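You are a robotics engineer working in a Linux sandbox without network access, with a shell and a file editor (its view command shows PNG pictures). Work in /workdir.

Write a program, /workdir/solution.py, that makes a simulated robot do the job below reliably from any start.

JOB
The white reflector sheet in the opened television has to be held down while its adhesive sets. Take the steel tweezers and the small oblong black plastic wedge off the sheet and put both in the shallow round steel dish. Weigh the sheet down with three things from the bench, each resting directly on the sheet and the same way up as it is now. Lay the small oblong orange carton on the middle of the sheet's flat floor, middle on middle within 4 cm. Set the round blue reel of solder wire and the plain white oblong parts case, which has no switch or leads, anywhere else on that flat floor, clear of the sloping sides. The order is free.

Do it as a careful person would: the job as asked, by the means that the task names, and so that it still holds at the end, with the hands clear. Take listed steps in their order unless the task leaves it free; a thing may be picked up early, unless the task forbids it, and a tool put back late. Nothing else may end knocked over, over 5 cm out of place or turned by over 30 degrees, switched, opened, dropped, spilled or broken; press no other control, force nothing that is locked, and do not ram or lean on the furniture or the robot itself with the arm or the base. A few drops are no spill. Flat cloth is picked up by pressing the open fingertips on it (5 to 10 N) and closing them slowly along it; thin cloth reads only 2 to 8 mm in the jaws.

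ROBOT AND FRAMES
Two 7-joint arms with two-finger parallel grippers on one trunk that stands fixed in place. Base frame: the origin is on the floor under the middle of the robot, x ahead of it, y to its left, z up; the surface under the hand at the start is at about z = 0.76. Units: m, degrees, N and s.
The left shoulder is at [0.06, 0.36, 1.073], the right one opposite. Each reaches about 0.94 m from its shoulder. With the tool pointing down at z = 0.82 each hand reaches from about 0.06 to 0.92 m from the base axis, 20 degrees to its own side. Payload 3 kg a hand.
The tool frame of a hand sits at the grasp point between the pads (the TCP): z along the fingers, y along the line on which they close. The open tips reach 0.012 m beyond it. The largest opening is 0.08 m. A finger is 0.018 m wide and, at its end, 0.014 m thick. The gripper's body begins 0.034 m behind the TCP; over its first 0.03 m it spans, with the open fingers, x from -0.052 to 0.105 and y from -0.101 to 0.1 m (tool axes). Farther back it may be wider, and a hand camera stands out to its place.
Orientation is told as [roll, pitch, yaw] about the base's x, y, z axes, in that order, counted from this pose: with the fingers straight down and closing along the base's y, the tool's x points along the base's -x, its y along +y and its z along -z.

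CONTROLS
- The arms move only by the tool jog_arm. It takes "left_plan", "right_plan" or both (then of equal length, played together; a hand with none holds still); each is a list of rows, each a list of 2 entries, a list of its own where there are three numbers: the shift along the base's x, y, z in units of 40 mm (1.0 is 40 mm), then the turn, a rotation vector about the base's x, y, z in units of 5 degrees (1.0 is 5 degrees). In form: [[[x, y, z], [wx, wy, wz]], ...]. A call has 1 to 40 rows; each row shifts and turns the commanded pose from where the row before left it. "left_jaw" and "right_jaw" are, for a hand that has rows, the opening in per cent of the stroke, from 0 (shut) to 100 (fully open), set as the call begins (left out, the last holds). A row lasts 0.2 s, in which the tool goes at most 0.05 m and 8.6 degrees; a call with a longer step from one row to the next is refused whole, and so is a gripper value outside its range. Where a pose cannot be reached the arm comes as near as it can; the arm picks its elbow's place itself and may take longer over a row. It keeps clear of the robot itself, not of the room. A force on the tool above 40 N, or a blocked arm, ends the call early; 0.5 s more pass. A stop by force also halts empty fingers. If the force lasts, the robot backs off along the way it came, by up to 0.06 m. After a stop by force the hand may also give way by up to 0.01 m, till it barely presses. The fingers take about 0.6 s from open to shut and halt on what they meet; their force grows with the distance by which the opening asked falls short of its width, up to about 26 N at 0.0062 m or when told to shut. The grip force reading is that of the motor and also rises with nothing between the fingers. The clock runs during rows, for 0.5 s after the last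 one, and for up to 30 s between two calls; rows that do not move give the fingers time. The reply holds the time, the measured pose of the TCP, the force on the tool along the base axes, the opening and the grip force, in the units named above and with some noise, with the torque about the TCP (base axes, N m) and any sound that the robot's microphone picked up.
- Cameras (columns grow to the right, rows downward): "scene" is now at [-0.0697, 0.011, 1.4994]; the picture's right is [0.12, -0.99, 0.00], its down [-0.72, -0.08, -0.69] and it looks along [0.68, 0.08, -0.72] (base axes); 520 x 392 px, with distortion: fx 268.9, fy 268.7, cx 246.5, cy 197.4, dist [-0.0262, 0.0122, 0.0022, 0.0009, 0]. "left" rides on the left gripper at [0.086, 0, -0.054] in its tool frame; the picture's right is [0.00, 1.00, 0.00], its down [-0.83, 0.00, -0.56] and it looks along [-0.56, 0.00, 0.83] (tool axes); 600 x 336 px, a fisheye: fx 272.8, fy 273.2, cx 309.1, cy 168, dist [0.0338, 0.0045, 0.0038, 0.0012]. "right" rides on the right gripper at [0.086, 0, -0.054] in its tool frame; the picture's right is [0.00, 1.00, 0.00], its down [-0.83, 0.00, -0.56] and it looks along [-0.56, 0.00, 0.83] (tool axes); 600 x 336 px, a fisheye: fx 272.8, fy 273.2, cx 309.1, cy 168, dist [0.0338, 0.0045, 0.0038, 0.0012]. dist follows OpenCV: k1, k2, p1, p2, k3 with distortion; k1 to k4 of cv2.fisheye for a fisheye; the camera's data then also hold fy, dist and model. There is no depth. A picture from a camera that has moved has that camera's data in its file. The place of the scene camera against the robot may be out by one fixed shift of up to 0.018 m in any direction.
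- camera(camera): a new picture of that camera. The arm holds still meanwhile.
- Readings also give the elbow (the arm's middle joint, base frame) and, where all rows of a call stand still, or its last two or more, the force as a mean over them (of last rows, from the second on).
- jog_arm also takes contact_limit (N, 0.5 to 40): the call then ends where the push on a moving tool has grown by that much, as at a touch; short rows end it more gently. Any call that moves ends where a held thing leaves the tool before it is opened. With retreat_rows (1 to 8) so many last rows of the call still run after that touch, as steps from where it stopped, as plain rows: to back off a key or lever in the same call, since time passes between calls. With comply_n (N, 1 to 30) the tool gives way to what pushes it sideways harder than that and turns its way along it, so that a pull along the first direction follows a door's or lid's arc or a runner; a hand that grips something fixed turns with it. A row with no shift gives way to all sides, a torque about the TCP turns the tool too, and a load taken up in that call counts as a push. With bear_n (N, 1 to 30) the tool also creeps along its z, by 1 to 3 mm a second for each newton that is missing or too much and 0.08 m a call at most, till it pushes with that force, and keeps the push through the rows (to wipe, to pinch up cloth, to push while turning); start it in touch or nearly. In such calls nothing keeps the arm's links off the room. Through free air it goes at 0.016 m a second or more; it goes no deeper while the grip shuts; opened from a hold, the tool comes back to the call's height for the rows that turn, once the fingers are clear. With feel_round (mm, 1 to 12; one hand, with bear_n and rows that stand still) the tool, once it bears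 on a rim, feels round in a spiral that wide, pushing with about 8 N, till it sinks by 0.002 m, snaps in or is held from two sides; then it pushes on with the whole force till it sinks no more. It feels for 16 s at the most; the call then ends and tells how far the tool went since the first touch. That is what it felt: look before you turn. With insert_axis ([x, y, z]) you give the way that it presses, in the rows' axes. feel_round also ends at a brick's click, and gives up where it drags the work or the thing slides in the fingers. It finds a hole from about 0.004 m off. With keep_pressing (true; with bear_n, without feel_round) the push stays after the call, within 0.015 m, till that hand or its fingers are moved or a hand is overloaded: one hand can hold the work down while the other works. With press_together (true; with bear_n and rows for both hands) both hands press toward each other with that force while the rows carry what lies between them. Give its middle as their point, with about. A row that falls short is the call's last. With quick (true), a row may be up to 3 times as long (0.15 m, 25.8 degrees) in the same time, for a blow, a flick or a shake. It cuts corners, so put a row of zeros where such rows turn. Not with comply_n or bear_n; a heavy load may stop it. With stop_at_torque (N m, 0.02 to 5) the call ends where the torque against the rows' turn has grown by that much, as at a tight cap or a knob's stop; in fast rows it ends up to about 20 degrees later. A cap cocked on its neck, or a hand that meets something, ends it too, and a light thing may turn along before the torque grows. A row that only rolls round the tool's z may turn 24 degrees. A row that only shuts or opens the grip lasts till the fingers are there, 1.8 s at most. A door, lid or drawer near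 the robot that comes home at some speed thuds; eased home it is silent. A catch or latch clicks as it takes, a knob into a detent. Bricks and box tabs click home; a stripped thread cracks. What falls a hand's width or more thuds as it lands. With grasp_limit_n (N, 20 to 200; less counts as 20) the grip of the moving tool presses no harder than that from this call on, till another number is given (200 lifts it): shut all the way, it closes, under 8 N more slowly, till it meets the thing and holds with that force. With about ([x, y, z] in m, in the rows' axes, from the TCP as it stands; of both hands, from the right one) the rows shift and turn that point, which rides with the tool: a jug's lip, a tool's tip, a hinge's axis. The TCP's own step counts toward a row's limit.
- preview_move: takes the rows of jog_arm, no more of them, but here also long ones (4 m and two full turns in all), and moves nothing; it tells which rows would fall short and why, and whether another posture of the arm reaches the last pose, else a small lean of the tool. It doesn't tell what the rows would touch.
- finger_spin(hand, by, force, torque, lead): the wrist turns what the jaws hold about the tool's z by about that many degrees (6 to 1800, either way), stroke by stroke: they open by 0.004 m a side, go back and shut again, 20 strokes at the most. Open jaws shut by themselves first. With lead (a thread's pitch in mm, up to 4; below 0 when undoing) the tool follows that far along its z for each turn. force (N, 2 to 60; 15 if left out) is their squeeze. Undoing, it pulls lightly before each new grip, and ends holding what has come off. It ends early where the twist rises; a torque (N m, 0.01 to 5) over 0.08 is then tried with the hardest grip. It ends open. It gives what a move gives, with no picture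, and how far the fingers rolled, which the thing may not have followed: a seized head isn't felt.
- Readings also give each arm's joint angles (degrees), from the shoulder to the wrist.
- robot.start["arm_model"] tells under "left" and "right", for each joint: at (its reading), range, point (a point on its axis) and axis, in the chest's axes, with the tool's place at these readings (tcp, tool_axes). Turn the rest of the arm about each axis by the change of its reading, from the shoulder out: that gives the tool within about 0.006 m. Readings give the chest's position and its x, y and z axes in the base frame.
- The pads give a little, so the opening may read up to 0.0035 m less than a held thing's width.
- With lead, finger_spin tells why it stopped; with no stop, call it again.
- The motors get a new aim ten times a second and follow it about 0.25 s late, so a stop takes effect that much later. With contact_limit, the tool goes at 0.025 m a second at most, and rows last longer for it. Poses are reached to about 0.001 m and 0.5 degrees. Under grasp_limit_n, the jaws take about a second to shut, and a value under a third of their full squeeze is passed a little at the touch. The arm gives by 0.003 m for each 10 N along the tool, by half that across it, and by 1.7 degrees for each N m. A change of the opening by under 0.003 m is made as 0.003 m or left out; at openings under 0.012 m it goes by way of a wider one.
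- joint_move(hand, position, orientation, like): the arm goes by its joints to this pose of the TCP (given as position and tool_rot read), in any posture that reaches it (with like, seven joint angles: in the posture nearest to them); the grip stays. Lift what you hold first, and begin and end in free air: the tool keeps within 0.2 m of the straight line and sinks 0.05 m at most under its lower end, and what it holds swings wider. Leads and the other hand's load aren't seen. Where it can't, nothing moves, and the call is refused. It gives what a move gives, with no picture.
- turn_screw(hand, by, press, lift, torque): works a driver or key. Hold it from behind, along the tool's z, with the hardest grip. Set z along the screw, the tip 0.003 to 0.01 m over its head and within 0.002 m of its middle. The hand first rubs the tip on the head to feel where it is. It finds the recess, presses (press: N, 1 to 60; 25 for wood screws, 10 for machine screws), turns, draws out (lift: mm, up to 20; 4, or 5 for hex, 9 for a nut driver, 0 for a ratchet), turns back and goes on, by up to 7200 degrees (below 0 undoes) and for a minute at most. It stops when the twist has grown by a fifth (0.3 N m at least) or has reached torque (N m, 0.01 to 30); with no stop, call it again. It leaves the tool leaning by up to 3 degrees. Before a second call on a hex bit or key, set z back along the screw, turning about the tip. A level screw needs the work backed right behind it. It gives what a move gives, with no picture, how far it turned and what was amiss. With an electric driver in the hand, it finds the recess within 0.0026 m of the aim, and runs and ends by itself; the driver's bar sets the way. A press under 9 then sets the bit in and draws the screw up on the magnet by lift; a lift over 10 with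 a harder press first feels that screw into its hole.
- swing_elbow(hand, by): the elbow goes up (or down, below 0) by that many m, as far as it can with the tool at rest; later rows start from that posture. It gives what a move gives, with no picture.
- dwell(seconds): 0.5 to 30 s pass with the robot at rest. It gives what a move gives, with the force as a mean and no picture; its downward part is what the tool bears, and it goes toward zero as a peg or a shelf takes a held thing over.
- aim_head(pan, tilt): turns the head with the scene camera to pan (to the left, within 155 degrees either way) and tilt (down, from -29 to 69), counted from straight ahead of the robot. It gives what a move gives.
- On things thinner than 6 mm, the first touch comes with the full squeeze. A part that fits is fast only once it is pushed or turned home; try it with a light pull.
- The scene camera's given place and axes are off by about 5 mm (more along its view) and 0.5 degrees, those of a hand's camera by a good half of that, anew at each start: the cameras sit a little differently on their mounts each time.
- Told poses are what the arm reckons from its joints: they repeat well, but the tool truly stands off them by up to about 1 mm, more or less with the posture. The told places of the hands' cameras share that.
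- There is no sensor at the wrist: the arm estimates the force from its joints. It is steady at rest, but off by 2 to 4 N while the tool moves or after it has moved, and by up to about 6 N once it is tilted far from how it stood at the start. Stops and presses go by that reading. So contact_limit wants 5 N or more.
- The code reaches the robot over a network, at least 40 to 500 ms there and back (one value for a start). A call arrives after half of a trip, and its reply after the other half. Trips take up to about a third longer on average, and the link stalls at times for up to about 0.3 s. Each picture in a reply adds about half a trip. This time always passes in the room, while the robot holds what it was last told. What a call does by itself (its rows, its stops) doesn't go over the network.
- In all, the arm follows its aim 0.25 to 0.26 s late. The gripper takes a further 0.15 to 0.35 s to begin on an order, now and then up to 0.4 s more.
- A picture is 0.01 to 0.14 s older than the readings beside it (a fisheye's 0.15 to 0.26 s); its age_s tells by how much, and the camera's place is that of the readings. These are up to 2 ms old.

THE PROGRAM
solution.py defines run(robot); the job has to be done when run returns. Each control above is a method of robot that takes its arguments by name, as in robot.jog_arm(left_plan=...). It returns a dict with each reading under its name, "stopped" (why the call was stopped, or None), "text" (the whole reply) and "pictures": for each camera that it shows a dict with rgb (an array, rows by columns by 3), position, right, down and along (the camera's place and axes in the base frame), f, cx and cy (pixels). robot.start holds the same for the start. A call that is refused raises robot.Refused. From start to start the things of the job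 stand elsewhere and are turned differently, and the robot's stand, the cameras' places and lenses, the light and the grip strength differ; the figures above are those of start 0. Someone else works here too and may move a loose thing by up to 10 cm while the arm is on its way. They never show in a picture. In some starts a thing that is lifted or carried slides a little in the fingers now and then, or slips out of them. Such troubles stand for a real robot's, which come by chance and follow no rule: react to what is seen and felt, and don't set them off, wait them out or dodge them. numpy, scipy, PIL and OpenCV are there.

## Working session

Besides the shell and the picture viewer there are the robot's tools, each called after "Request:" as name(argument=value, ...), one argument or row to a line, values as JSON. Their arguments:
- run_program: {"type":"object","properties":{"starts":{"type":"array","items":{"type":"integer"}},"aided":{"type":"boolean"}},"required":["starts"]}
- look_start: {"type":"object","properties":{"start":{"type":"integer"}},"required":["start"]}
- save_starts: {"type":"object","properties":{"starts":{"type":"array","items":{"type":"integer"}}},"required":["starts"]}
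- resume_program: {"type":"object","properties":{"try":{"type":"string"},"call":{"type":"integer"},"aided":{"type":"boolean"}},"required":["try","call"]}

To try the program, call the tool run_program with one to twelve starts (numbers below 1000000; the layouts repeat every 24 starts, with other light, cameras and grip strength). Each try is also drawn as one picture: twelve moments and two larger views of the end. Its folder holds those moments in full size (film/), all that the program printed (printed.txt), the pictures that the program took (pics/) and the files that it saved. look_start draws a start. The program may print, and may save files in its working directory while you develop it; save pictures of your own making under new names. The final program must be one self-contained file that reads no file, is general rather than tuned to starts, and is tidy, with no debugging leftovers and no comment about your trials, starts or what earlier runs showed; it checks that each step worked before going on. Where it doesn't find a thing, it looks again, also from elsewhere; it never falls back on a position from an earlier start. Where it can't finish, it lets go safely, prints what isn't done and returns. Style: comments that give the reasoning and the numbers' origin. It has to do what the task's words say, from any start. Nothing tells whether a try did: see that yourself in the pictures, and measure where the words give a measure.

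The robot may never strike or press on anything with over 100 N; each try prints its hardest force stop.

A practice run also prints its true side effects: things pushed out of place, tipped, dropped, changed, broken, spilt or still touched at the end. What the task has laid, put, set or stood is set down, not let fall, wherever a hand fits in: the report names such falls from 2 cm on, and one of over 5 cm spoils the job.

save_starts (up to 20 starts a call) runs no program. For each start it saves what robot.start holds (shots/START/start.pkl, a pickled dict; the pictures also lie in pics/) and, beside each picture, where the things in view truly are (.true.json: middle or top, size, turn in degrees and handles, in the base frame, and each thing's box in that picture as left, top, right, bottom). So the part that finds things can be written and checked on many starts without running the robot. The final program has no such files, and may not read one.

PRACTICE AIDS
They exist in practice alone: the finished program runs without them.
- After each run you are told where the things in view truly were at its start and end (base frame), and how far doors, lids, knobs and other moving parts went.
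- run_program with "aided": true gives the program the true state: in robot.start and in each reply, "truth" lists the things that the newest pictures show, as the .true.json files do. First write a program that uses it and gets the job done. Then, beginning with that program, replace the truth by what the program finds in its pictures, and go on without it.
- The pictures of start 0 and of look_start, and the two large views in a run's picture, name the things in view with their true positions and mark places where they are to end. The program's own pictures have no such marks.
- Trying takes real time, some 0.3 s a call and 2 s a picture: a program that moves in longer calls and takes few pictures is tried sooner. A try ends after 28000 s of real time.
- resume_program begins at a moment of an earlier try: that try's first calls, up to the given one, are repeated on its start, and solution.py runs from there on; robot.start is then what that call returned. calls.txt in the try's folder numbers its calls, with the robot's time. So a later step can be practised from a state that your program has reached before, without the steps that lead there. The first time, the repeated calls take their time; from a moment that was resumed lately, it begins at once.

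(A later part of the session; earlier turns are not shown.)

```bash
cd /workdir; mkdir -p dev; cat > dev/list.py <<'E'
import json,sys,glob
import numpy as np
def truth(s):
    d={}
    for c in ['scene','left','right']:
        for t in json.load(open(f'shots/{s}/pics/000_{c}.true.json'))['things']:
            d.setdefault(t['name'],t)
    return d
if __name__=='__main__':
    names=set()
    for s in range(24): names|=set(truth(s))
    for n in sorted(names):
        print(n)
        for s in range(26):
            t=truth(s).get(n)
            if t and 'lead' not in n and 'sprung' not in n and 'blanket' not in n: print('  ',s,t.get('centre',t.get('top')),t.get('size'),t.get('yaw'),t.get('tilt'),t.get('foot_top_z'))
E
python3 dev/list.py; python3 -c "
import pickle
d=pickle.load(open('shots/0/start.pkl','rb'))
for k,v in d.items():
    if k!='pictures': print(k,v)
print({k:{a:(b if a!='rgb' else b.shape) for a,b in v.items()} for k,v in d['pictures'].items()})
"
```

```text
backlight pan of the television
   0 [0.395, 0.3, 0.773] [0.56, 0.14] -90.0 None None
   1 [0.395, 0.35, 0.773] [0.56, 0.14] -90.0 None None
   2 [0.395, 0.25, 0.773] [0.56, 0.14] -90.0 None None
   3 [0.395, 0.0, 0.773] [0.56, 0.14] -90.0 None None
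   4 [0.445, 0.35, 0.773] [0.56, 0.14] -90.0 None None
   5 [0.395, 0.25, 0.773] [0.56, 0.14] -90.0 None None
   6 [0.395, 0.3, 0.773] [0.56, 0.14] -90.0 None None
   7 [0.495, 0.3, 0.773] [0.56, 0.14] -90.0 None None
   8 [0.395, 0.35, 0.773] [0.56, 0.14] -90.0 None None
   9 [0.445, 0.35, 0.773] [0.56, 0.14] -90.0 None None
   10 [0.395, 0.35, 0.773] [0.56, 0.14] -90.0 None None
   11 [0.445, 0.35, 0.773] [0.56, 0.14] -90.0 None None
   12 [0.395, 0.3, 0.773] [0.56, 0.14] -90.0 None None
   13 [0.445, 0.25, 0.773] [0.56, 0.14] -90.0 None None
   14 [0.395, 0.3, 0.773] [0.56, 0.14] -90.0 None None
   15 [0.445, 0.35, 0.773] [0.56, 0.14] -90.0 None None
   16 [0.395, 0.25, 0.773] [0.56, 0.14] -90.0 None None
   17 [0.445, 0.25, 0.773] [0.56, 0.14] -90.0 None None
   18 [0.395, 0.25, 0.773] [0.56, 0.14] -90.0 None None
   19 [0.395, 0.3, 0.773] [0.56, 0.14] -90.0 None None
   20 [0.445, 0.3, 0.773] [0.56, 0.14] -90.0 None None
   21 [0.445, 0.3, 0.773] [0.56, 0.14] -90.0 None None
   22 [0.395, 0.3, 0.773] [0.56, 0.14] -90.0 None None
   23 [0.445, 0.35, 0.773] [0.56, 0.14] -90.0 None None
   24 [0.395, 0.3, 0.773] [0.56, 0.14] -90.0 None None
   25 [0.395, 0.35, 0.773] [0.56, 0.14] -90.0 None None
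black lead of the LED tester
black plastic wedge
   0 [0.398, 0.081, 0.777] [0.034, 0.01, 0.008] -94.0 0 [0.773, 0.781]
   1 [0.398, 0.13, 0.777] [0.034, 0.01, 0.008] -90.0 0 [0.773, 0.781]
   2 [0.398, 0.03, 0.777] [0.034, 0.01, 0.008] -83.0 0 [0.773, 0.781]
   3 [0.397, -0.22, 0.777] [0.034, 0.01, 0.008] -87.0 66 [0.77, 0.784]
   4 [0.448, 0.13, 0.777] [0.034, 0.01, 0.008] -91.0 0 [0.773, 0.781]
   5 [0.398, 0.03, 0.777] [0.034, 0.01, 0.008] -91.0 0 [0.773, 0.781]
   6 [0.398, 0.08, 0.777] [0.034, 0.01, 0.008] -90.0 0 [0.773, 0.781]
   7 [0.498, 0.08, 0.777] [0.034, 0.01, 0.008] -91.0 0 [0.773, 0.781]
   8 [0.398, 0.13, 0.777] [0.034, 0.01, 0.008] -90.0 0 [0.773, 0.781]
   9 [0.447, 0.131, 0.777] [0.034, 0.01, 0.008] -88.0 66 [0.77, 0.784]
   10 [0.398, 0.13, 0.777] [0.034, 0.01, 0.008] -81.0 0 [0.773, 0.781]
   11 [0.448, 0.13, 0.777] [0.034, 0.01, 0.008] -90.0 0 [0.773, 0.781]
   12 [0.398, 0.08, 0.777] [0.034, 0.01, 0.008] -91.0 0 [0.773, 0.781]
   13 [0.448, 0.03, 0.777] [0.034, 0.01, 0.008] -90.0 0 [0.773, 0.781]
   14 [0.398, 0.08, 0.777] [0.034, 0.01, 0.008] -91.0 0 [0.773, 0.781]
   15 [0.448, 0.13, 0.777] [0.034, 0.01, 0.008] -91.0 0 [0.773, 0.781]
   16 [0.398, 0.03, 0.777] [0.034, 0.01, 0.008] -87.0 58 [0.77, 0.784]
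   17 [0.448, 0.03, 0.777] [0.034, 0.01, 0.008] -91.0 0 [0.773, 0.781]
   18 [0.398, 0.03, 0.777] [0.034, 0.01, 0.008] -90.0 0 [0.773, 0.781]
   19 [0.398, 0.08, 0.777] [0.034, 0.01, 0.008] -87.0 61 [0.77, 0.784]
   20 [0.447, 0.08, 0.777] [0.034, 0.01, 0.008] -87.0 64 [0.77, 0.784]
   21 [0.448, 0.08, 0.777] [0.034, 0.01, 0.008] -86.0 0 [0.773, 0.781]
   22 [0.398, 0.08, 0.777] [0.034, 0.01, 0.008] -91.0 0 [0.773, 0.781]
   23 [0.448, 0.13, 0.777] [0.034, 0.01, 0.008] -91.0 0 [0.773, 0.781]
   24 [0.398, 0.081, 0.777] [0.034, 0.01, 0.008] -94.0 0 [0.773, 0.781]
   25 [0.398, 0.13, 0.777] [0.034, 0.01, 0.008] -90.0 0 [0.773, 0.781]
black probe of the LED tester
   0 [0.58, -0.173, 0.766] [0.115, 0.01, 0.009] -98.0 0 [0.761, 0.771]
   1 [0.58, -0.123, 0.766] [0.115, 0.01, 0.009] -98.0 0 [0.761, 0.771]
   2 [0.58, -0.223, 0.766] [0.115, 0.01, 0.009] -98.0 0 [0.761, 0.771]
   3 [0.58, -0.472, 0.766] [0.115, 0.01, 0.009] -98.0 0 [0.761, 0.771]
   4 [0.63, -0.123, 0.766] [0.115, 0.01, 0.009] -98.0 0 [0.761, 0.771]
   5 [0.58, -0.223, 0.766] [0.115, 0.01, 0.009] -98.0 0 [0.761, 0.771]
   6 [0.58, -0.172, 0.766] [0.115, 0.01, 0.009] -98.0 0 [0.761, 0.771]
   7 [0.68, -0.172, 0.766] [0.115, 0.01, 0.009] -98.0 0 [0.761, 0.771]
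   8 [0.58, -0.123, 0.766] [0.115, 0.01, 0.009] -98.0 0 [0.761, 0.771]
   9 [0.63, -0.122, 0.766] [0.115, 0.01, 0.009] -98.0 0 [0.761, 0.771]
   10 [0.58, -0.123, 0.766] [0.115, 0.01, 0.009] -98.0 0 [0.761, 0.771]
   11 [0.63, -0.123, 0.766] [0.115, 0.01, 0.009] -98.0 0 [0.761, 0.771]
   12 [0.58, -0.172, 0.766] [0.115, 0.01, 0.009] -98.0 0 [0.761, 0.771]
   13 [0.63, -0.223, 0.766] [0.115, 0.01, 0.009] -98.0 0 [0.761, 0.771]
   14 [0.58, -0.173, 0.766] [0.115, 0.01, 0.009] -98.0 0 [0.761, 0.771]
   15 [0.63, -0.123, 0.766] [0.115, 0.01, 0.009] -98.0 0 [0.761, 0.771]
   16 [0.58, -0.222, 0.766] [0.115, 0.01, 0.009] -98.0 0 [0.761, 0.771]
   17 [0.63, -0.223, 0.766] [0.115, 0.01, 0.009] -98.0 0 [0.761, 0.771]
   18 [0.58, -0.222, 0.766] [0.115, 0.01, 0.009] -98.0 0 [0.761, 0.771]
   19 [0.58, -0.172, 0.766] [0.115, 0.01, 0.009] -98.0 0 [0.761, 0.771]
   20 [0.63, -0.173, 0.766] [0.115, 0.01, 0.009] -98.0 0 [0.761, 0.771]
   21 [0.63, -0.172, 0.766] [0.115, 0.01, 0.009] -98.0 0 [0.761, 0.771]
   22 [0.58, -0.173, 0.766] [0.115, 0.01, 0.009] -98.0 0 [0.761, 0.771]
   23 [0.63, -0.123, 0.766] [0.115, 0.01, 0.009] -98.0 0 [0.761, 0.771]
   24 [0.58, -0.173, 0.766] [0.115, 0.01, 0.009] -98.0 0 [0.761, 0.771]
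   25 [0.58, -0.123, 0.766] [0.115, 0.01, 0.009] -98.0 0 [0.761, 0.771]
black stand foot of the television
   0 [0.664, 0.429, 0.768] [0.131, 0.045, 0.012] -164.0 0 [0.762, 0.774]
   1 [0.664, 0.479, 0.768] [0.131, 0.045, 0.012] -164.0 0 [0.762, 0.774]
   2 [0.664, 0.379, 0.768] [0.131, 0.045, 0.012] -164.0 0 [0.762, 0.774]
   3 [0.664, 0.129, 0.768] [0.131, 0.045, 0.012] -164.0 0 [0.762, 0.774]
   4 [0.714, 0.479, 0.768] [0.131, 0.045, 0.012] -164.0 0 [0.762, 0.774]
   5 [0.664, 0.379, 0.768] [0.131, 0.045, 0.012] -164.0 0 [0.762, 0.774]
   6 [0.664, 0.429, 0.768] [0.131, 0.045, 0.012] -164.0 0 [0.762, 0.774]
   7 [0.764, 0.429, 0.768] [0.131, 0.045, 0.012] -164.0 0 [0.762, 0.774]
   8 [0.664, 0.479, 0.768] [0.131, 0.045, 0.012] -164.0 0 [0.762, 0.774]
   9 [0.714, 0.479, 0.768] [0.131, 0.045, 0.012] -164.0 0 [0.762, 0.774]
   10 [0.664, 0.479, 0.768] [0.131, 0.045, 0.012] -164.0 0 [0.762, 0.774]
   11 [0.714, 0.479, 0.768] [0.131, 0.045, 0.012] -164.0 0 [0.762, 0.774]
   12 [0.664, 0.429, 0.768] [0.131, 0.045, 0.012] -164.0 0 [0.762, 0.774]
   13 [0.714, 0.379, 0.768] [0.131, 0.045, 0.012] -164.0 0 [0.762, 0.774]
   14 [0.664, 0.429, 0.768] [0.131, 0.045, 0.012] -164.0 0 [0.762, 0.774]
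   16 [0.664, 0.379, 0.768] [0.131, 0.045, 0.012] -164.0 0 [0.762, 0.774]
   17 [0.714, 0.379, 0.768] [0.131, 0.045, 0.012] -164.0 0 [0.762, 0.774]
   18 [0.664, 0.379, 0.768] [0.131, 0.045, 0.012] -164.0 0 [0.762, 0.774]
   20 [0.714, 0.429, 0.768] [0.131, 0.045, 0.012] -164.0 0 [0.762, 0.774]
   21 [0.714, 0.429, 0.768] [0.131, 0.045, 0.012] -164.0 0 [0.762, 0.774]
   22 [0.664, 0.429, 0.768] [0.131, 0.045, 0.012] -164.0 0 [0.762, 0.774]
   23 [0.714, 0.479, 0.768] [0.131, 0.045, 0.012] -164.0 0 [0.762, 0.774]
   24 [0.664, 0.429, 0.768] [0.131, 0.045, 0.012] -164.0 0 [0.762, 0.774]
   25 [0.664, 0.479, 0.768] [0.131, 0.045, 0.012] -164.0 0 [0.762, 0.774]
heart pattern blanket
opened television
   0 [0.4, 0.298, 0.788] [0.728, 0.421, 0.051] -90.0 0 [0.762, 0.814]
   1 [0.4, 0.348, 0.788] [0.728, 0.421, 0.051] -90.0 0 [0.762, 0.814]
   2 [0.4, 0.248, 0.788] [0.728, 0.421, 0.051] -90.0 0 [0.762, 0.814]
   3 [0.4, -0.002, 0.788] [0.728, 0.421, 0.051] -90.0 0 [0.762, 0.814]
   4 [0.45, 0.348, 0.788] [0.728, 0.421, 0.051] -90.0 0 [0.762, 0.814]
   5 [0.4, 0.248, 0.788] [0.728, 0.421, 0.051] -90.0 0 [0.762, 0.814]
   6 [0.4, 0.298, 0.788] [0.728, 0.421, 0.051] -90.0 0 [0.762, 0.814]
   7 [0.5, 0.298, 0.788] [0.728, 0.421, 0.051] -90.0 0 [0.762, 0.814]
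   8 [0.4, 0.348, 0.788] [0.728, 0.421, 0.051] -90.0 0 [0.762, 0.814]
   9 [0.45, 0.348, 0.788] [0.728, 0.421, 0.051] -90.0 0 [0.762, 0.814]
   10 [0.4, 0.348, 0.788] [0.728, 0.421, 0.051] -90.0 0 [0.762, 0.814]
   11 [0.45, 0.348, 0.788] [0.728, 0.421, 0.051] -90.0 0 [0.762, 0.814]
   12 [0.4, 0.298, 0.788] [0.728, 0.421, 0.051] -90.0 0 [0.762, 0.814]
   13 [0.45, 0.248, 0.788] [0.728, 0.421, 0.051] -90.0 0 [0.762, 0.814]
   14 [0.4, 0.298, 0.788] [0.728, 0.421, 0.051] -90.0 0 [0.762, 0.814]
   15 [0.45, 0.348, 0.788] [0.728, 0.421, 0.051] -90.0 0 [0.762, 0.814]
   16 [0.4, 0.248, 0.788] [0.728, 0.421, 0.051] -90.0 0 [0.762, 0.814]
   17 [0.45, 0.248, 0.788] [0.728, 0.421, 0.051] -90.0 0 [0.762, 0.814]
   18 [0.4, 0.249, 0.788] [0.728, 0.421, 0.051] -90.0 0 [0.762, 0.814]
   19 [0.4, 0.298, 0.788] [0.728, 0.421, 0.051] -90.0 0 [0.762, 0.814]
   20 [0.45, 0.298, 0.788] [0.728, 0.421, 0.051] -90.0 0 [0.762, 0.814]
   21 [0.45, 0.298, 0.788] [0.728, 0.421, 0.051] -90.0 0 [0.762, 0.814]
   22 [0.4, 0.298, 0.788] [0.728, 0.421, 0.051] -90.0 0 [0.762, 0.814]
   23 [0.45, 0.348, 0.788] [0.728, 0.421, 0.051] -90.0 0 [0.762, 0.814]
   24 [0.4, 0.298, 0.788] [0.728, 0.421, 0.051] -90.0 0 [0.762, 0.814]
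   25 [0.4, 0.348, 0.788] [0.728, 0.421, 0.051] -90.0 0 [0.762, 0.814]
orange carton
   0 [0.908, 0.144, 0.775] [0.11, 0.04, 0.026] -81.0 0 [0.762, 0.788]
   1 [0.716, 0.336, 0.775] [0.11, 0.04, 0.026] -51.0 0 [0.762, 0.788]
   2 [0.702, -0.032, 0.775] [0.11, 0.04, 0.026] 165.0 0 [0.762, 0.788]
   3 [0.92, -0.193, 0.775] [0.11, 0.04, 0.026] -144.0 0 [0.762, 0.788]
   4 [0.88, 0.311, 0.775] [0.11, 0.04, 0.026] 58.0 0 [0.762, 0.788]
   5 [0.8, -0.08, 0.775] [0.11, 0.04, 0.026] 10.0 0 [0.762, 0.788]
   6 [0.74, -0.01, 0.775] [0.11, 0.04, 0.026] 131.0 0 [0.762, 0.788]
   7 [0.827, 0.013, 0.775] [0.11, 0.04, 0.026] -154.0 0 [0.762, 0.788]
   8 [0.772, 0.295, 0.775] [0.11, 0.04, 0.026] 162.0 0 [0.762, 0.788]
   9 [0.909, 0.194, 0.775] [0.11, 0.04, 0.026] -76.0 0 [0.762, 0.788]
   10 [0.764, 0.333, 0.775] [0.11, 0.04, 0.026] -9.0 0 [0.762, 0.788]
   11 [0.918, 0.084, 0.775] [0.11, 0.04, 0.026] -105.0 0 [0.762, 0.788]
   12 [0.665, -0.024, 0.775] [0.11, 0.04, 0.026] -108.0 0 [0.762, 0.788]
   13 [0.831, -0.071, 0.775] [0.11, 0.04, 0.026] -12.0 0 [0.762, 0.788]
   14 [0.724, 0.169, 0.775] [0.11, 0.04, 0.026] -35.0 0 [0.762, 0.788]
   15 [0.848, 0.071, 0.775] [0.11, 0.04, 0.026] -31.0 0 [0.762, 0.788]
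   16 [0.823, 0.184, 0.775] [0.11, 0.04, 0.026] -135.0 0 [0.762, 0.788]
   17 [0.782, 0.052, 0.775] [0.11, 0.04, 0.026] -18.0 0 [0.762, 0.788]
   18 [0.701, -0.044, 0.775] [0.11, 0.04, 0.026] -98.0 0 [0.762, 0.788]
   19 [0.779, 0.0, 0.775] [0.11, 0.04, 0.026] 102.0 0 [0.762, 0.788]
   20 [0.91, 0.252, 0.775] [0.11, 0.04, 0.026] 99.0 0 [0.762, 0.788]
   21 [0.89, 0.307, 0.775] [0.11, 0.04, 0.026] 66.0 0 [0.762, 0.788]
   22 [0.787, 0.036, 0.775] [0.11, 0.04, 0.026] 74.0 0 [0.762, 0.788]
   23 [0.912, 0.395, 0.775] [0.11, 0.04, 0.026] 81.0 0 [0.762, 0.788]
   24 [0.908, 0.144, 0.775] [0.11, 0.04, 0.026] -81.0 0 [0.762, 0.788]
   25 [0.716, 0.336, 0.775] [0.11, 0.04, 0.026] -51.0 0 [0.762, 0.788]
red lead of the LED tester
red probe of the LED tester
   0 [0.55, -0.173, 0.766] [0.115, 0.01, 0.009] -98.0 1 [0.761, 0.771]
   1 [0.55, -0.123, 0.766] [0.115, 0.01, 0.009] -98.0 1 [0.761, 0.771]
   2 [0.55, -0.223, 0.766] [0.115, 0.01, 0.009] -98.0 0 [0.761, 0.771]
   3 [0.55, -0.472, 0.766] [0.115, 0.01, 0.009] -98.0 0 [0.761, 0.771]
   4 [0.6, -0.123, 0.766] [0.115, 0.01, 0.009] -98.0 0 [0.761, 0.771]
   5 [0.55, -0.223, 0.766] [0.115, 0.01, 0.009] -98.0 0 [0.761, 0.771]
   6 [0.55, -0.172, 0.766] [0.115, 0.01, 0.009] -98.0 1 [0.761, 0.771]
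   7 [0.65, -0.172, 0.766] [0.115, 0.01, 0.009] -98.0 0 [0.761, 0.771]
   8 [0.55, -0.123, 0.766] [0.115, 0.01, 0.009] -98.0 0 [0.761, 0.771]
   9 [0.6, -0.122, 0.766] [0.115, 0.01, 0.009] -98.0 0 [0.761, 0.771]
   10 [0.55, -0.123, 0.766] [0.115, 0.01, 0.009] -98.0 1 [0.761, 0.771]
   11 [0.6, -0.123, 0.766] [0.115, 0.01, 0.009] -98.0 0 [0.761, 0.771]
   12 [0.55, -0.172, 0.766] [0.115, 0.01, 0.009] -98.0 0 [0.761, 0.771]
   13 [0.6, -0.223, 0.766] [0.115, 0.01, 0.009] -98.0 0 [0.761, 0.771]
   14 [0.55, -0.173, 0.766] [0.115, 0.01, 0.009] -98.0 1 [0.761, 0.771]
   15 [0.6, -0.123, 0.766] [0.115, 0.01, 0.009] -98.0 0 [0.761, 0.771]
   16 [0.55, -0.222, 0.766] [0.115, 0.01, 0.009] -98.0 0 [0.761, 0.771]
   17 [0.6, -0.223, 0.766] [0.115, 0.01, 0.009] -98.0 1 [0.761, 0.771]
   18 [0.55, -0.222, 0.766] [0.115, 0.01, 0.009] -98.0 1 [0.761, 0.771]
   19 [0.55, -0.172, 0.766] [0.115, 0.01, 0.009] -98.0 0 [0.761, 0.771]
   20 [0.6, -0.173, 0.766] [0.115, 0.01, 0.009] -98.0 0 [0.761, 0.771]
   21 [0.6, -0.172, 0.766] [0.115, 0.01, 0.009] -98.0 0 [0.761, 0.771]
   22 [0.55, -0.173, 0.766] [0.115, 0.01, 0.009] -98.0 0 [0.761, 0.771]
   23 [0.6, -0.123, 0.766] [0.115, 0.01, 0.009] -98.0 0 [0.761, 0.771]
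   24 [0.55, -0.173, 0.766] [0.115, 0.01, 0.009] -98.0 1 [0.761, 0.771]
   25 [0.55, -0.123, 0.766] [0.115, 0.01, 0.009] -98.0 1 [0.761, 0.771]
reel of solder wire
   0 [0.468, -0.344, 0.773] [0.054, 0.054, 0.026] -35.0 0 [0.76, 0.786]
   1 [0.39, -0.262, 0.773] [0.054, 0.054, 0.026] -88.0 0 [0.76, 0.786]
   2 [0.414, -0.403, 0.773] [0.054, 0.054, 0.026] 22.0 0 [0.76, 0.786]
   3 [0.527, -0.608, 0.773] [0.054, 0.054, 0.026] -39.0 0 [0.76, 0.786]
   4 [0.499, -0.269, 0.773] [0.054, 0.054, 0.026] -9.0 0 [0.76, 0.786]
   5 [0.497, -0.399, 0.773] [0.054, 0.054, 0.026] 38.0 0 [0.76, 0.786]
   6 [0.412, -0.301, 0.773] [0.054, 0.054, 0.026] -83.0 0 [0.76, 0.786]
   7 [0.428, -0.354, 0.773] [0.054, 0.054, 0.026] 110.0 0 [0.76, 0.786]
   8 [0.399, -0.283, 0.773] [0.054, 0.054, 0.026] 135.0 0 [0.76, 0.786]
   9 [0.37, -0.298, 0.773] [0.054, 0.054, 0.026] -94.0 0 [0.76, 0.786]
   10 [0.312, -0.255, 0.773] [0.054, 0.054, 0.026] 85.0 0 [0.76, 0.786]
   11 [0.479, -0.278, 0.773] [0.054, 0.054, 0.026] -160.0 0 [0.76, 0.786]
   12 [0.329, -0.337, 0.773] [0.054, 0.054, 0.026] -93.0 0 [0.76, 0.786]
   13 [0.449, -0.38, 0.773] [0.054, 0.054, 0.026] 24.0 0 [0.76, 0.786]
   14 [0.439, -0.33, 0.773] [0.054, 0.054, 0.026] -71.0 0 [0.76, 0.786]
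   15 [0.447, -0.304, 0.773] [0.054, 0.054, 0.026] -23.0 0 [0.76, 0.786]
   16 [0.326, -0.381, 0.773] [0.054, 0.054, 0.026] 83.0 0 [0.76, 0.786]
   17 [0.52, -0.388, 0.773] [0.054, 0.054, 0.026] 82.0 0 [0.76, 0.786]
   18 [0.486, -0.355, 0.773] [0.054, 0.054, 0.026] 14.0 0 [0.76, 0.786]
   19 [0.434, -0.346, 0.773] [0.054, 0.054, 0.026] 99.0 0 [0.76, 0.786]
   20 [0.497, -0.299, 0.773] [0.054, 0.054, 0.026] 87.0 0 [0.76, 0.786]
   21 [0.532, -0.307, 0.773] [0.054, 0.054, 0.026] 13.0 0 [0.76, 0.786]
   22 [0.381, -0.336, 0.773] [0.054, 0.054, 0.026] 51.0 0 [0.76, 0.786]
   23 [0.568, -0.284, 0.773] [0.054, 0.054, 0.026] -27.0 0 [0.76, 0.786]
   24 [0.468, -0.344, 0.773] [0.054, 0.054, 0.026] -35.0 0 [0.76, 0.786]
   25 [0.39, -0.262, 0.773] [0.054, 0.054, 0.026] -88.0 0 [0.76, 0.786]
sprung leg of the steel tweezers
steel screw dish
   0 [0.456, -0.195, 0.774] [0.104, 0.101, 0.023] 179.0 0 [0.762, 0.786]
   1 [0.454, -0.153, 0.774] [0.104, 0.101, 0.023] -90.0 0 [0.762, 0.786]
   2 [0.259, -0.295, 0.774] [0.104, 0.101, 0.023] 178.0 0 [0.762, 0.786]
   3 [0.677, -0.509, 0.774] [0.104, 0.101, 0.023] 80.0 0 [0.762, 0.786]
   4 [0.502, -0.122, 0.774] [0.104, 0.101, 0.023] -154.0 0 [0.762, 0.786]
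   5 [0.463, -0.217, 0.774] [0.104, 0.101, 0.023] 175.0 0 [0.762, 0.786]
   6 [0.448, -0.177, 0.774] [0.104, 0.101, 0.023] 38.0 0 [0.762, 0.786]
   7 [0.536, -0.184, 0.774] [0.104, 0.101, 0.023] 38.0 0 [0.762, 0.786]
   8 [0.45, -0.1, 0.774] [0.104, 0.101, 0.023] -90.0 0 [0.762, 0.786]
   9 [0.452, -0.17, 0.774] [0.104, 0.101, 0.023] -129.0 0 [0.762, 0.786]
   10 [0.452, -0.173, 0.774] [0.104, 0.101, 0.023] -97.0 0 [0.762, 0.786]
   11 [0.471, -0.104, 0.774] [0.104, 0.101, 0.023] -71.0 0 [0.762, 0.786]
   12 [0.429, -0.219, 0.774] [0.104, 0.101, 0.023] -44.0 0 [0.762, 0.786]
   13 [0.506, -0.239, 0.774] [0.104, 0.101, 0.023] -21.0 0 [0.762, 0.786]
   14 [0.419, -0.147, 0.774] [0.104, 0.101, 0.023] 114.0 0 [0.762, 0.786]
   15 [0.496, -0.192, 0.774] [0.104, 0.101, 0.023] -169.0 0 [0.762, 0.786]
   16 [0.672, -0.244, 0.774] [0.104, 0.101, 0.023] -88.0 0 [0.762, 0.786]
   17 [0.471, -0.23, 0.774] [0.104, 0.101, 0.023] -153.0 0 [0.762, 0.786]
   18 [0.442, -0.205, 0.774] [0.104, 0.101, 0.023] 114.0 0 [0.762, 0.786]
   19 [0.446, -0.209, 0.774] [0.104, 0.101, 0.023] -69.0 0 [0.762, 0.786]
   20 [0.508, -0.193, 0.774] [0.104, 0.101, 0.023] -83.0 0 [0.762, 0.786]
   21 [0.422, -0.199, 0.774] [0.104, 0.101, 0.023] -100.0 0 [0.762, 0.786]
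   22 [0.398, -0.183, 0.774] [0.104, 0.101, 0.023] -11.0 0 [0.762, 0.786]
   23 [0.509, -0.154, 0.774] [0.104, 0.101, 0.023] 79.0 0 [0.762, 0.786]
   24 [0.456, -0.195, 0.774] [0.104, 0.101, 0.023] 179.0 0 [0.762, 0.786]
   25 [0.454, -0.153, 0.774] [0.104, 0.101, 0.023] -90.0 0 [0.762, 0.786]
steel tweezers
   0 [0.389, 0.192, 0.773] [0.125, 0.01, 0.002] -4.0 0 [0.772, 0.774]
   1 [0.389, 0.242, 0.773] [0.125, 0.01, 0.002] -4.0 0 [0.772, 0.774]
   2 [0.389, 0.142, 0.773] [0.125, 0.01, 0.002] -4.0 0 [0.772, 0.774]
   3 [0.389, -0.108, 0.773] [0.125, 0.01, 0.002] -4.0 0 [0.772, 0.774]
   4 [0.439, 0.242, 0.773] [0.125, 0.01, 0.002] -4.0 0 [0.772, 0.774]
   5 [0.389, 0.142, 0.773] [0.125, 0.01, 0.002] -4.0 0 [0.772, 0.774]
   6 [0.389, 0.192, 0.773] [0.125, 0.01, 0.002] -4.0 0 [0.772, 0.774]
   7 [0.489, 0.192, 0.773] [0.125, 0.01, 0.002] -4.0 0 [0.772, 0.774]
   8 [0.389, 0.242, 0.773] [0.125, 0.01, 0.002] -4.0 0 [0.772, 0.774]
   9 [0.439, 0.242, 0.773] [0.125, 0.01, 0.002] -4.0 0 [0.772, 0.774]
   10 [0.389, 0.242, 0.773] [0.125, 0.01, 0.002] -4.0 0 [0.772, 0.774]
   11 [0.439, 0.242, 0.773] [0.125, 0.01, 0.002] -4.0 0 [0.772, 0.774]
   12 [0.389, 0.192, 0.773] [0.125, 0.01, 0.002] -4.0 0 [0.772, 0.774]
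   13 [0.439, 0.142, 0.773] [0.125, 0.01, 0.002] -4.0 0 [0.772, 0.774]
   14 [0.389, 0.192, 0.773] [0.125, 0.01, 0.002] -4.0 0 [0.772, 0.774]
   15 [0.439, 0.242, 0.773] [0.125, 0.01, 0.002] -4.0 0 [0.772, 0.774]
   16 [0.39, 0.142, 0.773] [0.125, 0.01, 0.002] -4.0 0 [0.772, 0.774]
   17 [0.439, 0.142, 0.773] [0.125, 0.01, 0.002] -4.0 0 [0.772, 0.774]
   18 [0.389, 0.142, 0.773] [0.125, 0.01, 0.002] -4.0 0 [0.772, 0.774]
   19 [0.389, 0.192, 0.773] [0.125, 0.01, 0.002] -4.0 0 [0.772, 0.774]
   20 [0.439, 0.192, 0.773] [0.125, 0.01, 0.002] -4.0 0 [0.772, 0.774]
   21 [0.439, 0.192, 0.773] [0.125, 0.01, 0.002] -4.0 0 [0.772, 0.774]
   22 [0.389, 0.192, 0.773] [0.125, 0.01, 0.002] -4.0 0 [0.772, 0.774]
   23 [0.439, 0.242, 0.773] [0.125, 0.01, 0.002] -4.0 0 [0.772, 0.774]
   24 [0.389, 0.192, 0.773] [0.125, 0.01, 0.002] -4.0 0 [0.772, 0.774]
   25 [0.389, 0.242, 0.773] [0.125, 0.01, 0.002] -4.0 0 [0.772, 0.774]
white diffuser plate
   15 [0.635, -0.545, 0.761] [0.714, 0.41, 0.002] 0.0 0 [0.76, 0.761]
   19 [0.585, -0.595, 0.761] [0.714, 0.41, 0.002] 0.0 0 [0.76, 0.761]
white parts case
   0 [0.325, -0.223, 0.777] [0.118, 0.049, 0.029] 136.0 0 [0.762, 0.791]
   1 [0.272, -0.138, 0.777] [0.118, 0.049, 0.029] -48.0 0 [0.762, 0.791]
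   2 [0.457, -0.289, 0.777] [0.118, 0.049, 0.029] -169.0 0 [0.762, 0.791]
   3 [0.316, -0.527, 0.777] [0.118, 0.049, 0.029] -83.0 0 [0.762, 0.791]
   4 [0.321, -0.102, 0.777] [0.118, 0.049, 0.029] 84.0 0 [0.762, 0.791]
   5 [0.31, -0.174, 0.777] [0.118, 0.049, 0.029] -174.0 0 [0.762, 0.791]
   6 [0.273, -0.251, 0.777] [0.118, 0.049, 0.029] 160.0 0 [0.762, 0.791]
   7 [0.4, -0.226, 0.777] [0.118, 0.049, 0.029] -82.0 0 [0.762, 0.791]
   8 [0.338, -0.092, 0.777] [0.118, 0.049, 0.029] 101.0 0 [0.762, 0.791]
   9 [0.283, -0.163, 0.777] [0.118, 0.049, 0.029] 64.0 0 [0.762, 0.791]
   10 [0.251, -0.154, 0.777] [0.118, 0.049, 0.029] 142.0 0 [0.762, 0.791]
   11 [0.297, -0.106, 0.777] [0.118, 0.049, 0.029] -37.0 0 [0.762, 0.791]
   12 [0.27, -0.22, 0.777] [0.118, 0.049, 0.029] -124.0 0 [0.762, 0.791]
   13 [0.357, -0.264, 0.777] [0.118, 0.049, 0.029] -156.0 0 [0.762, 0.791]
   14 [0.243, -0.23, 0.777] [0.118, 0.049, 0.029] 107.0 0 [0.762, 0.791]
   15 [0.279, -0.159, 0.777] [0.118, 0.049, 0.029] 79.0 0 [0.762, 0.791]
   16 [0.448, -0.271, 0.777] [0.118, 0.049, 0.029] -145.0 0 [0.762, 0.791]
   17 [0.321, -0.184, 0.777] [0.118, 0.049, 0.029] -27.0 0 [0.762, 0.791]
   18 [0.27, -0.212, 0.777] [0.118, 0.049, 0.029] -54.0 0 [0.762, 0.791]
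   19 [0.259, -0.144, 0.777] [0.118, 0.049, 0.029] 143.0 0 [0.762, 0.791]
   20 [0.369, -0.179, 0.777] [0.118, 0.049, 0.029] 58.0 0 [0.762, 0.791]
   21 [0.315, -0.173, 0.777] [0.118, 0.049, 0.029] -92.0 0 [0.762, 0.791]
   22 [0.253, -0.191, 0.777] [0.118, 0.049, 0.029] -120.0 0 [0.762, 0.791]
   23 [0.363, -0.198, 0.777] [0.118, 0.049, 0.029] 154.0 0 [0.762, 0.791]
   24 [0.325, -0.223, 0.777] [0.118, 0.049, 0.029] 136.0 0 [0.762, 0.791]
   25 [0.272, -0.138, 0.777] [0.118, 0.049, 0.029] -48.0 0 [0.762, 0.791]
white reflector sheet
   0 [0.401, 0.299, 0.782] None None None None
   1 [0.401, 0.349, 0.782] None None None None
   2 [0.401, 0.249, 0.782] None None None None
   3 [0.401, -0.001, 0.782] None None None None
   4 [0.451, 0.349, 0.782] None None None None
   5 [0.401, 0.249, 0.782] None None None None
   6 [0.401, 0.299, 0.782] None None None None
   7 [0.501, 0.299, 0.782] None None None None
   8 [0.401, 0.349, 0.782] None None None None
   9 [0.451, 0.349, 0.782] None None None None
   10 [0.401, 0.349, 0.782] None None None None
   11 [0.451, 0.349, 0.782] None None None None
   12 [0.401, 0.299, 0.782] None None None None
   13 [0.451, 0.249, 0.782] None None None None
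   14 [0.401, 0.299, 0.782] None None None None
   15 [0.451, 0.349, 0.782] None None None None
   16 [0.402, 0.249, 0.782] None None None None
   17 [0.451, 0.249, 0.782] None None None None
   18 [0.401, 0.249, 0.782] None None None None
   19 [0.402, 0.299, 0.782] None None None None
   20 [0.451, 0.299, 0.782] None None None None
   21 [0.451, 0.299, 0.782] None None None None
   22 [0.401, 0.299, 0.782] None None None None
   23 [0.451, 0.349, 0.782] None None None None
   24 [0.401, 0.299, 0.782] None None None None
   25 [0.401, 0.349, 0.782] None None None None
stopped None
text time: 0.0
left_position: [0.6341, 0.2886, 1.0681]
left_tool_rot: [0.0, 0.0, -0.1]
left_ft_force: [0.0, 0.0, 0.0]
left_ft_torque: [0.0, 0.0, 0.0]
left_width: 0.08
left_grip_force: 0.0
left_joint angles: [4.6, 5.4, 2.5, 112.2, -0.3, 62.5, 7.2]
left_elbow: [0.1711, 0.3471, 1.38]
right_position: [0.6251, -0.3036, 1.0897]
right_tool_rot: [-0.1, -0.1, 0.1]
right_ft_force: [0.0, 0.0, 0.0]
right_ft_torque: [0.0, 0.0, 0.0]
right_width: 0.08
right_grip_force: 0.1
right_joint angles: [3.4, 2.7, 2.4, 112.4, -0.2, 64.8, 5.8]
right_elbow: [0.1569, -0.351, 1.385]
chest position: [0.0002, -0.0, 1.0732]
chest axes: [[1.0, -0.0002, 0.0], [0.0002, 1.0, 0.0], [0.0, 0.0, 1.0]]
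head pan, tilt: [6.7, 46.4]
time 0.0
left_position [0.6341, 0.2886, 1.0681]
left_tool_rot [0.0, 0.0, -0.1]
left_ft_force [0.0, 0.0, 0.0]
left_ft_torque [0.0, 0.0, 0.0]
left_width 0.08
left_grip_force 0.0
left_joint angles [4.6, 5.4, 2.5, 112.2, -0.3, 62.5, 7.2]
left_elbow [0.1711, 0.3471, 1.38]
right_position [0.6251, -0.3036, 1.0897]
right_tool_rot [-0.1, -0.1, 0.1]
right_ft_force [0.0, 0.0, 0.0]
right_ft_torque [0.0, 0.0, 0.0]
right_width 0.08
right_grip_force 0.1
right_joint angles [3.4, 2.7, 2.4, 112.4, -0.2, 64.8, 5.8]
right_elbow [0.1569, -0.351, 1.385]
chest position [0.0002, -0.0, 1.0732]
chest axes [[1.0, -0.0002, 0.0], [0.0002, 1.0, 0.0], [0.0, 0.0, 1.0]]
head pan, tilt [6.7, 46.4]
arm_model {'left': {'at': [4.64, 5.43, 2.51, 112.15, -0.29, 62.46, 7.22], 'range': [[-164.0, 164.0], [-99.0, 99.0], [-164.0, 164.0], [6.0, 174.0], [-164.0, 164.0], [-33.0, 179.0], [-209.0, 119.0]], 'point': [[0.06, 0.36, 0.0], [0.06, 0.36, 0.0], [0.0898, 0.3576, 0.3146], [0.1713, 0.3473, 0.3068], [0.5469, 0.2999, 0.2021], [0.5469, 0.2999, 0.2021], [0.6341, 0.2888, 0.0951]], 'axis': [[0.0, 0.0, -1.0], [0.0809, 0.9967, 0.0], [-0.0944, 0.0077, -0.9955], [0.1242, 0.9923, -0.0041], [-0.8793, 0.112, 0.463], [0.1265, 0.992, 0.0004], [0.0006, -0.0005, 1.0]], 'slides': [False, False, False, False, False, False, False], 'tcp': [0.6341, 0.2889, -0.0049], 'tool_axes': [[-1.0, 0.0008, 0.0006], [0.0008, 1.0, 0.0005], [-0.0006, 0.0005, -1.0]]}, 'right': {'at': [3.36, 2.67, 2.44, 112.44, -0.25, 64.84, 5.8], 'range': [[-164.0, 164.0], [-99.0, 99.0], [-164.0, 164.0], [6.0, 174.0], [-164.0, 164.0], [-33.0, 179.0], [-209.0, 119.0]], 'point': [[0.06, -0.36, 0.0], [0.06, -0.36, 0.0], [0.0747, -0.3591, 0.3157], [0.1567, -0.3508, 0.3118], [0.5374, -0.312, 0.2235], [0.5374, -0.312, 0.2235], [0.6251, -0.3032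, 0.1166]], 'axis': [[0.0, 0.0, 1.0], [-0.0585, 0.9983, 0.0], [0.0465, 0.0027, 0.9989], [-0.1009, 0.9949, 0.002], [0.9008, 0.0922, -0.4244], [-0.1028, 0.9947, -0.002], [0.0011, -0.0019, -1.0]], 'slides': [False, False, False, False, False, False, False], 'tcp': [0.6252, -0.3034, 0.0166], 'tool_axes': [[-1.0, -0.0017, -0.0011], [-0.0017, 1.0, -0.0019], [0.0011, -0.0019, -1.0]]}}
{'scene': {'position': array([-0.0697,  0.011 ,  1.4994]), 'right': array([ 0.1162, -0.9932,  0.    ]), 'down': array([-0.7197, -0.0842, -0.6891]), 'along': array([ 0.6844,  0.0801, -0.7247]), 'f': 268.9, 'cx': 246.5, 'cy': 197.4, 'fy': 268.7, 'dist': array([-0.0262,  0.0122,  0.0022,  0.0009,  0.    ]), 'model': 'radial', 'age_s': 0.018, 'rgb': (392, 520, 3)}, 'right': {'position': array([ 0.5384, -0.3034,  1.1451]), 'right': array([-0.002 ,  1.    , -0.0038]), 'down': array([0.826 , 0.0037, 0.5636]), 'along': array([ 0.5636, -0.002 , -0.826 ]), 'f': 272.8, 'cx': 309.1, 'cy': 168.0, 'fy': 273.2, 'dist': array([0.0338, 0.0045, 0.0038, 0.0012]), 'model': 'fisheye', 'age_s': 0.172, 'rgb': (336, 600, 3)}, 'left': {'position': array([0.5482, 0.2892, 1.1235]), 'right': array([ 6.0e-04,  1.0e+00, -1.2e-03]), 'down': array([8.269e-01, 2.000e-04, 5.622e-01]), 'along': array([ 0.5622, -0.0014, -0.827 ]), 'f': 272.8, 'cx': 309.1, 'cy': 168.0, 'fy': 273.2, 'dist': array([0.0338, 0.0045, 0.0038, 0.0012]), 'model': 'fisheye', 'age_s': 0.198, 'rgb': (336, 600, 3)}}
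```

```bash
cd /workdir; cat > dev/mont.py <<'E'
import sys,cv2,numpy as np
def mont(files,out,cols=2,scale=1.0):
    ims=[cv2.imread(f) if isinstance(f,str) else f for f in files]
    ims=[cv2.resize(i,None,fx=scale,fy=scale,interpolation=cv2.INTER_CUBIC if scale>1 else cv2.INTER_AREA) for i in ims]
    h=max(i.shape[0] for i in ims);w=max(i.shape[1] for i in ims)
    rows=(len(ims)+cols-1)//cols
    M=np.zeros((rows*h,cols*w,3),np.uint8)
    for k,i in enumerate(ims):
        r,c=divmod(k,cols);M[r*h:r*h+i.shape[0],c*w:c*w+i.shape[1]]=i
        if isinstance(files[k],str): cv2.putText(M,files[k][-32:],(c*w+3,r*h+12),0,0.4,(0,255,255),1)
    cv2.imwrite(out,M)
if __name__=='__main__':
    mont(sys.argv[4:],sys.argv[1],int(sys.argv[2]),float(sys.argv[3]))
E
python3 dev/mont.py dev/m1.png 1 3 shots/0/pics/000_scene.png
python3 dev/mont.py dev/m2.png 3 1.2 shots/{1,2,3,4,5,7,10,15,16}/pics/000_scene.png
```

```text
(no output)
```

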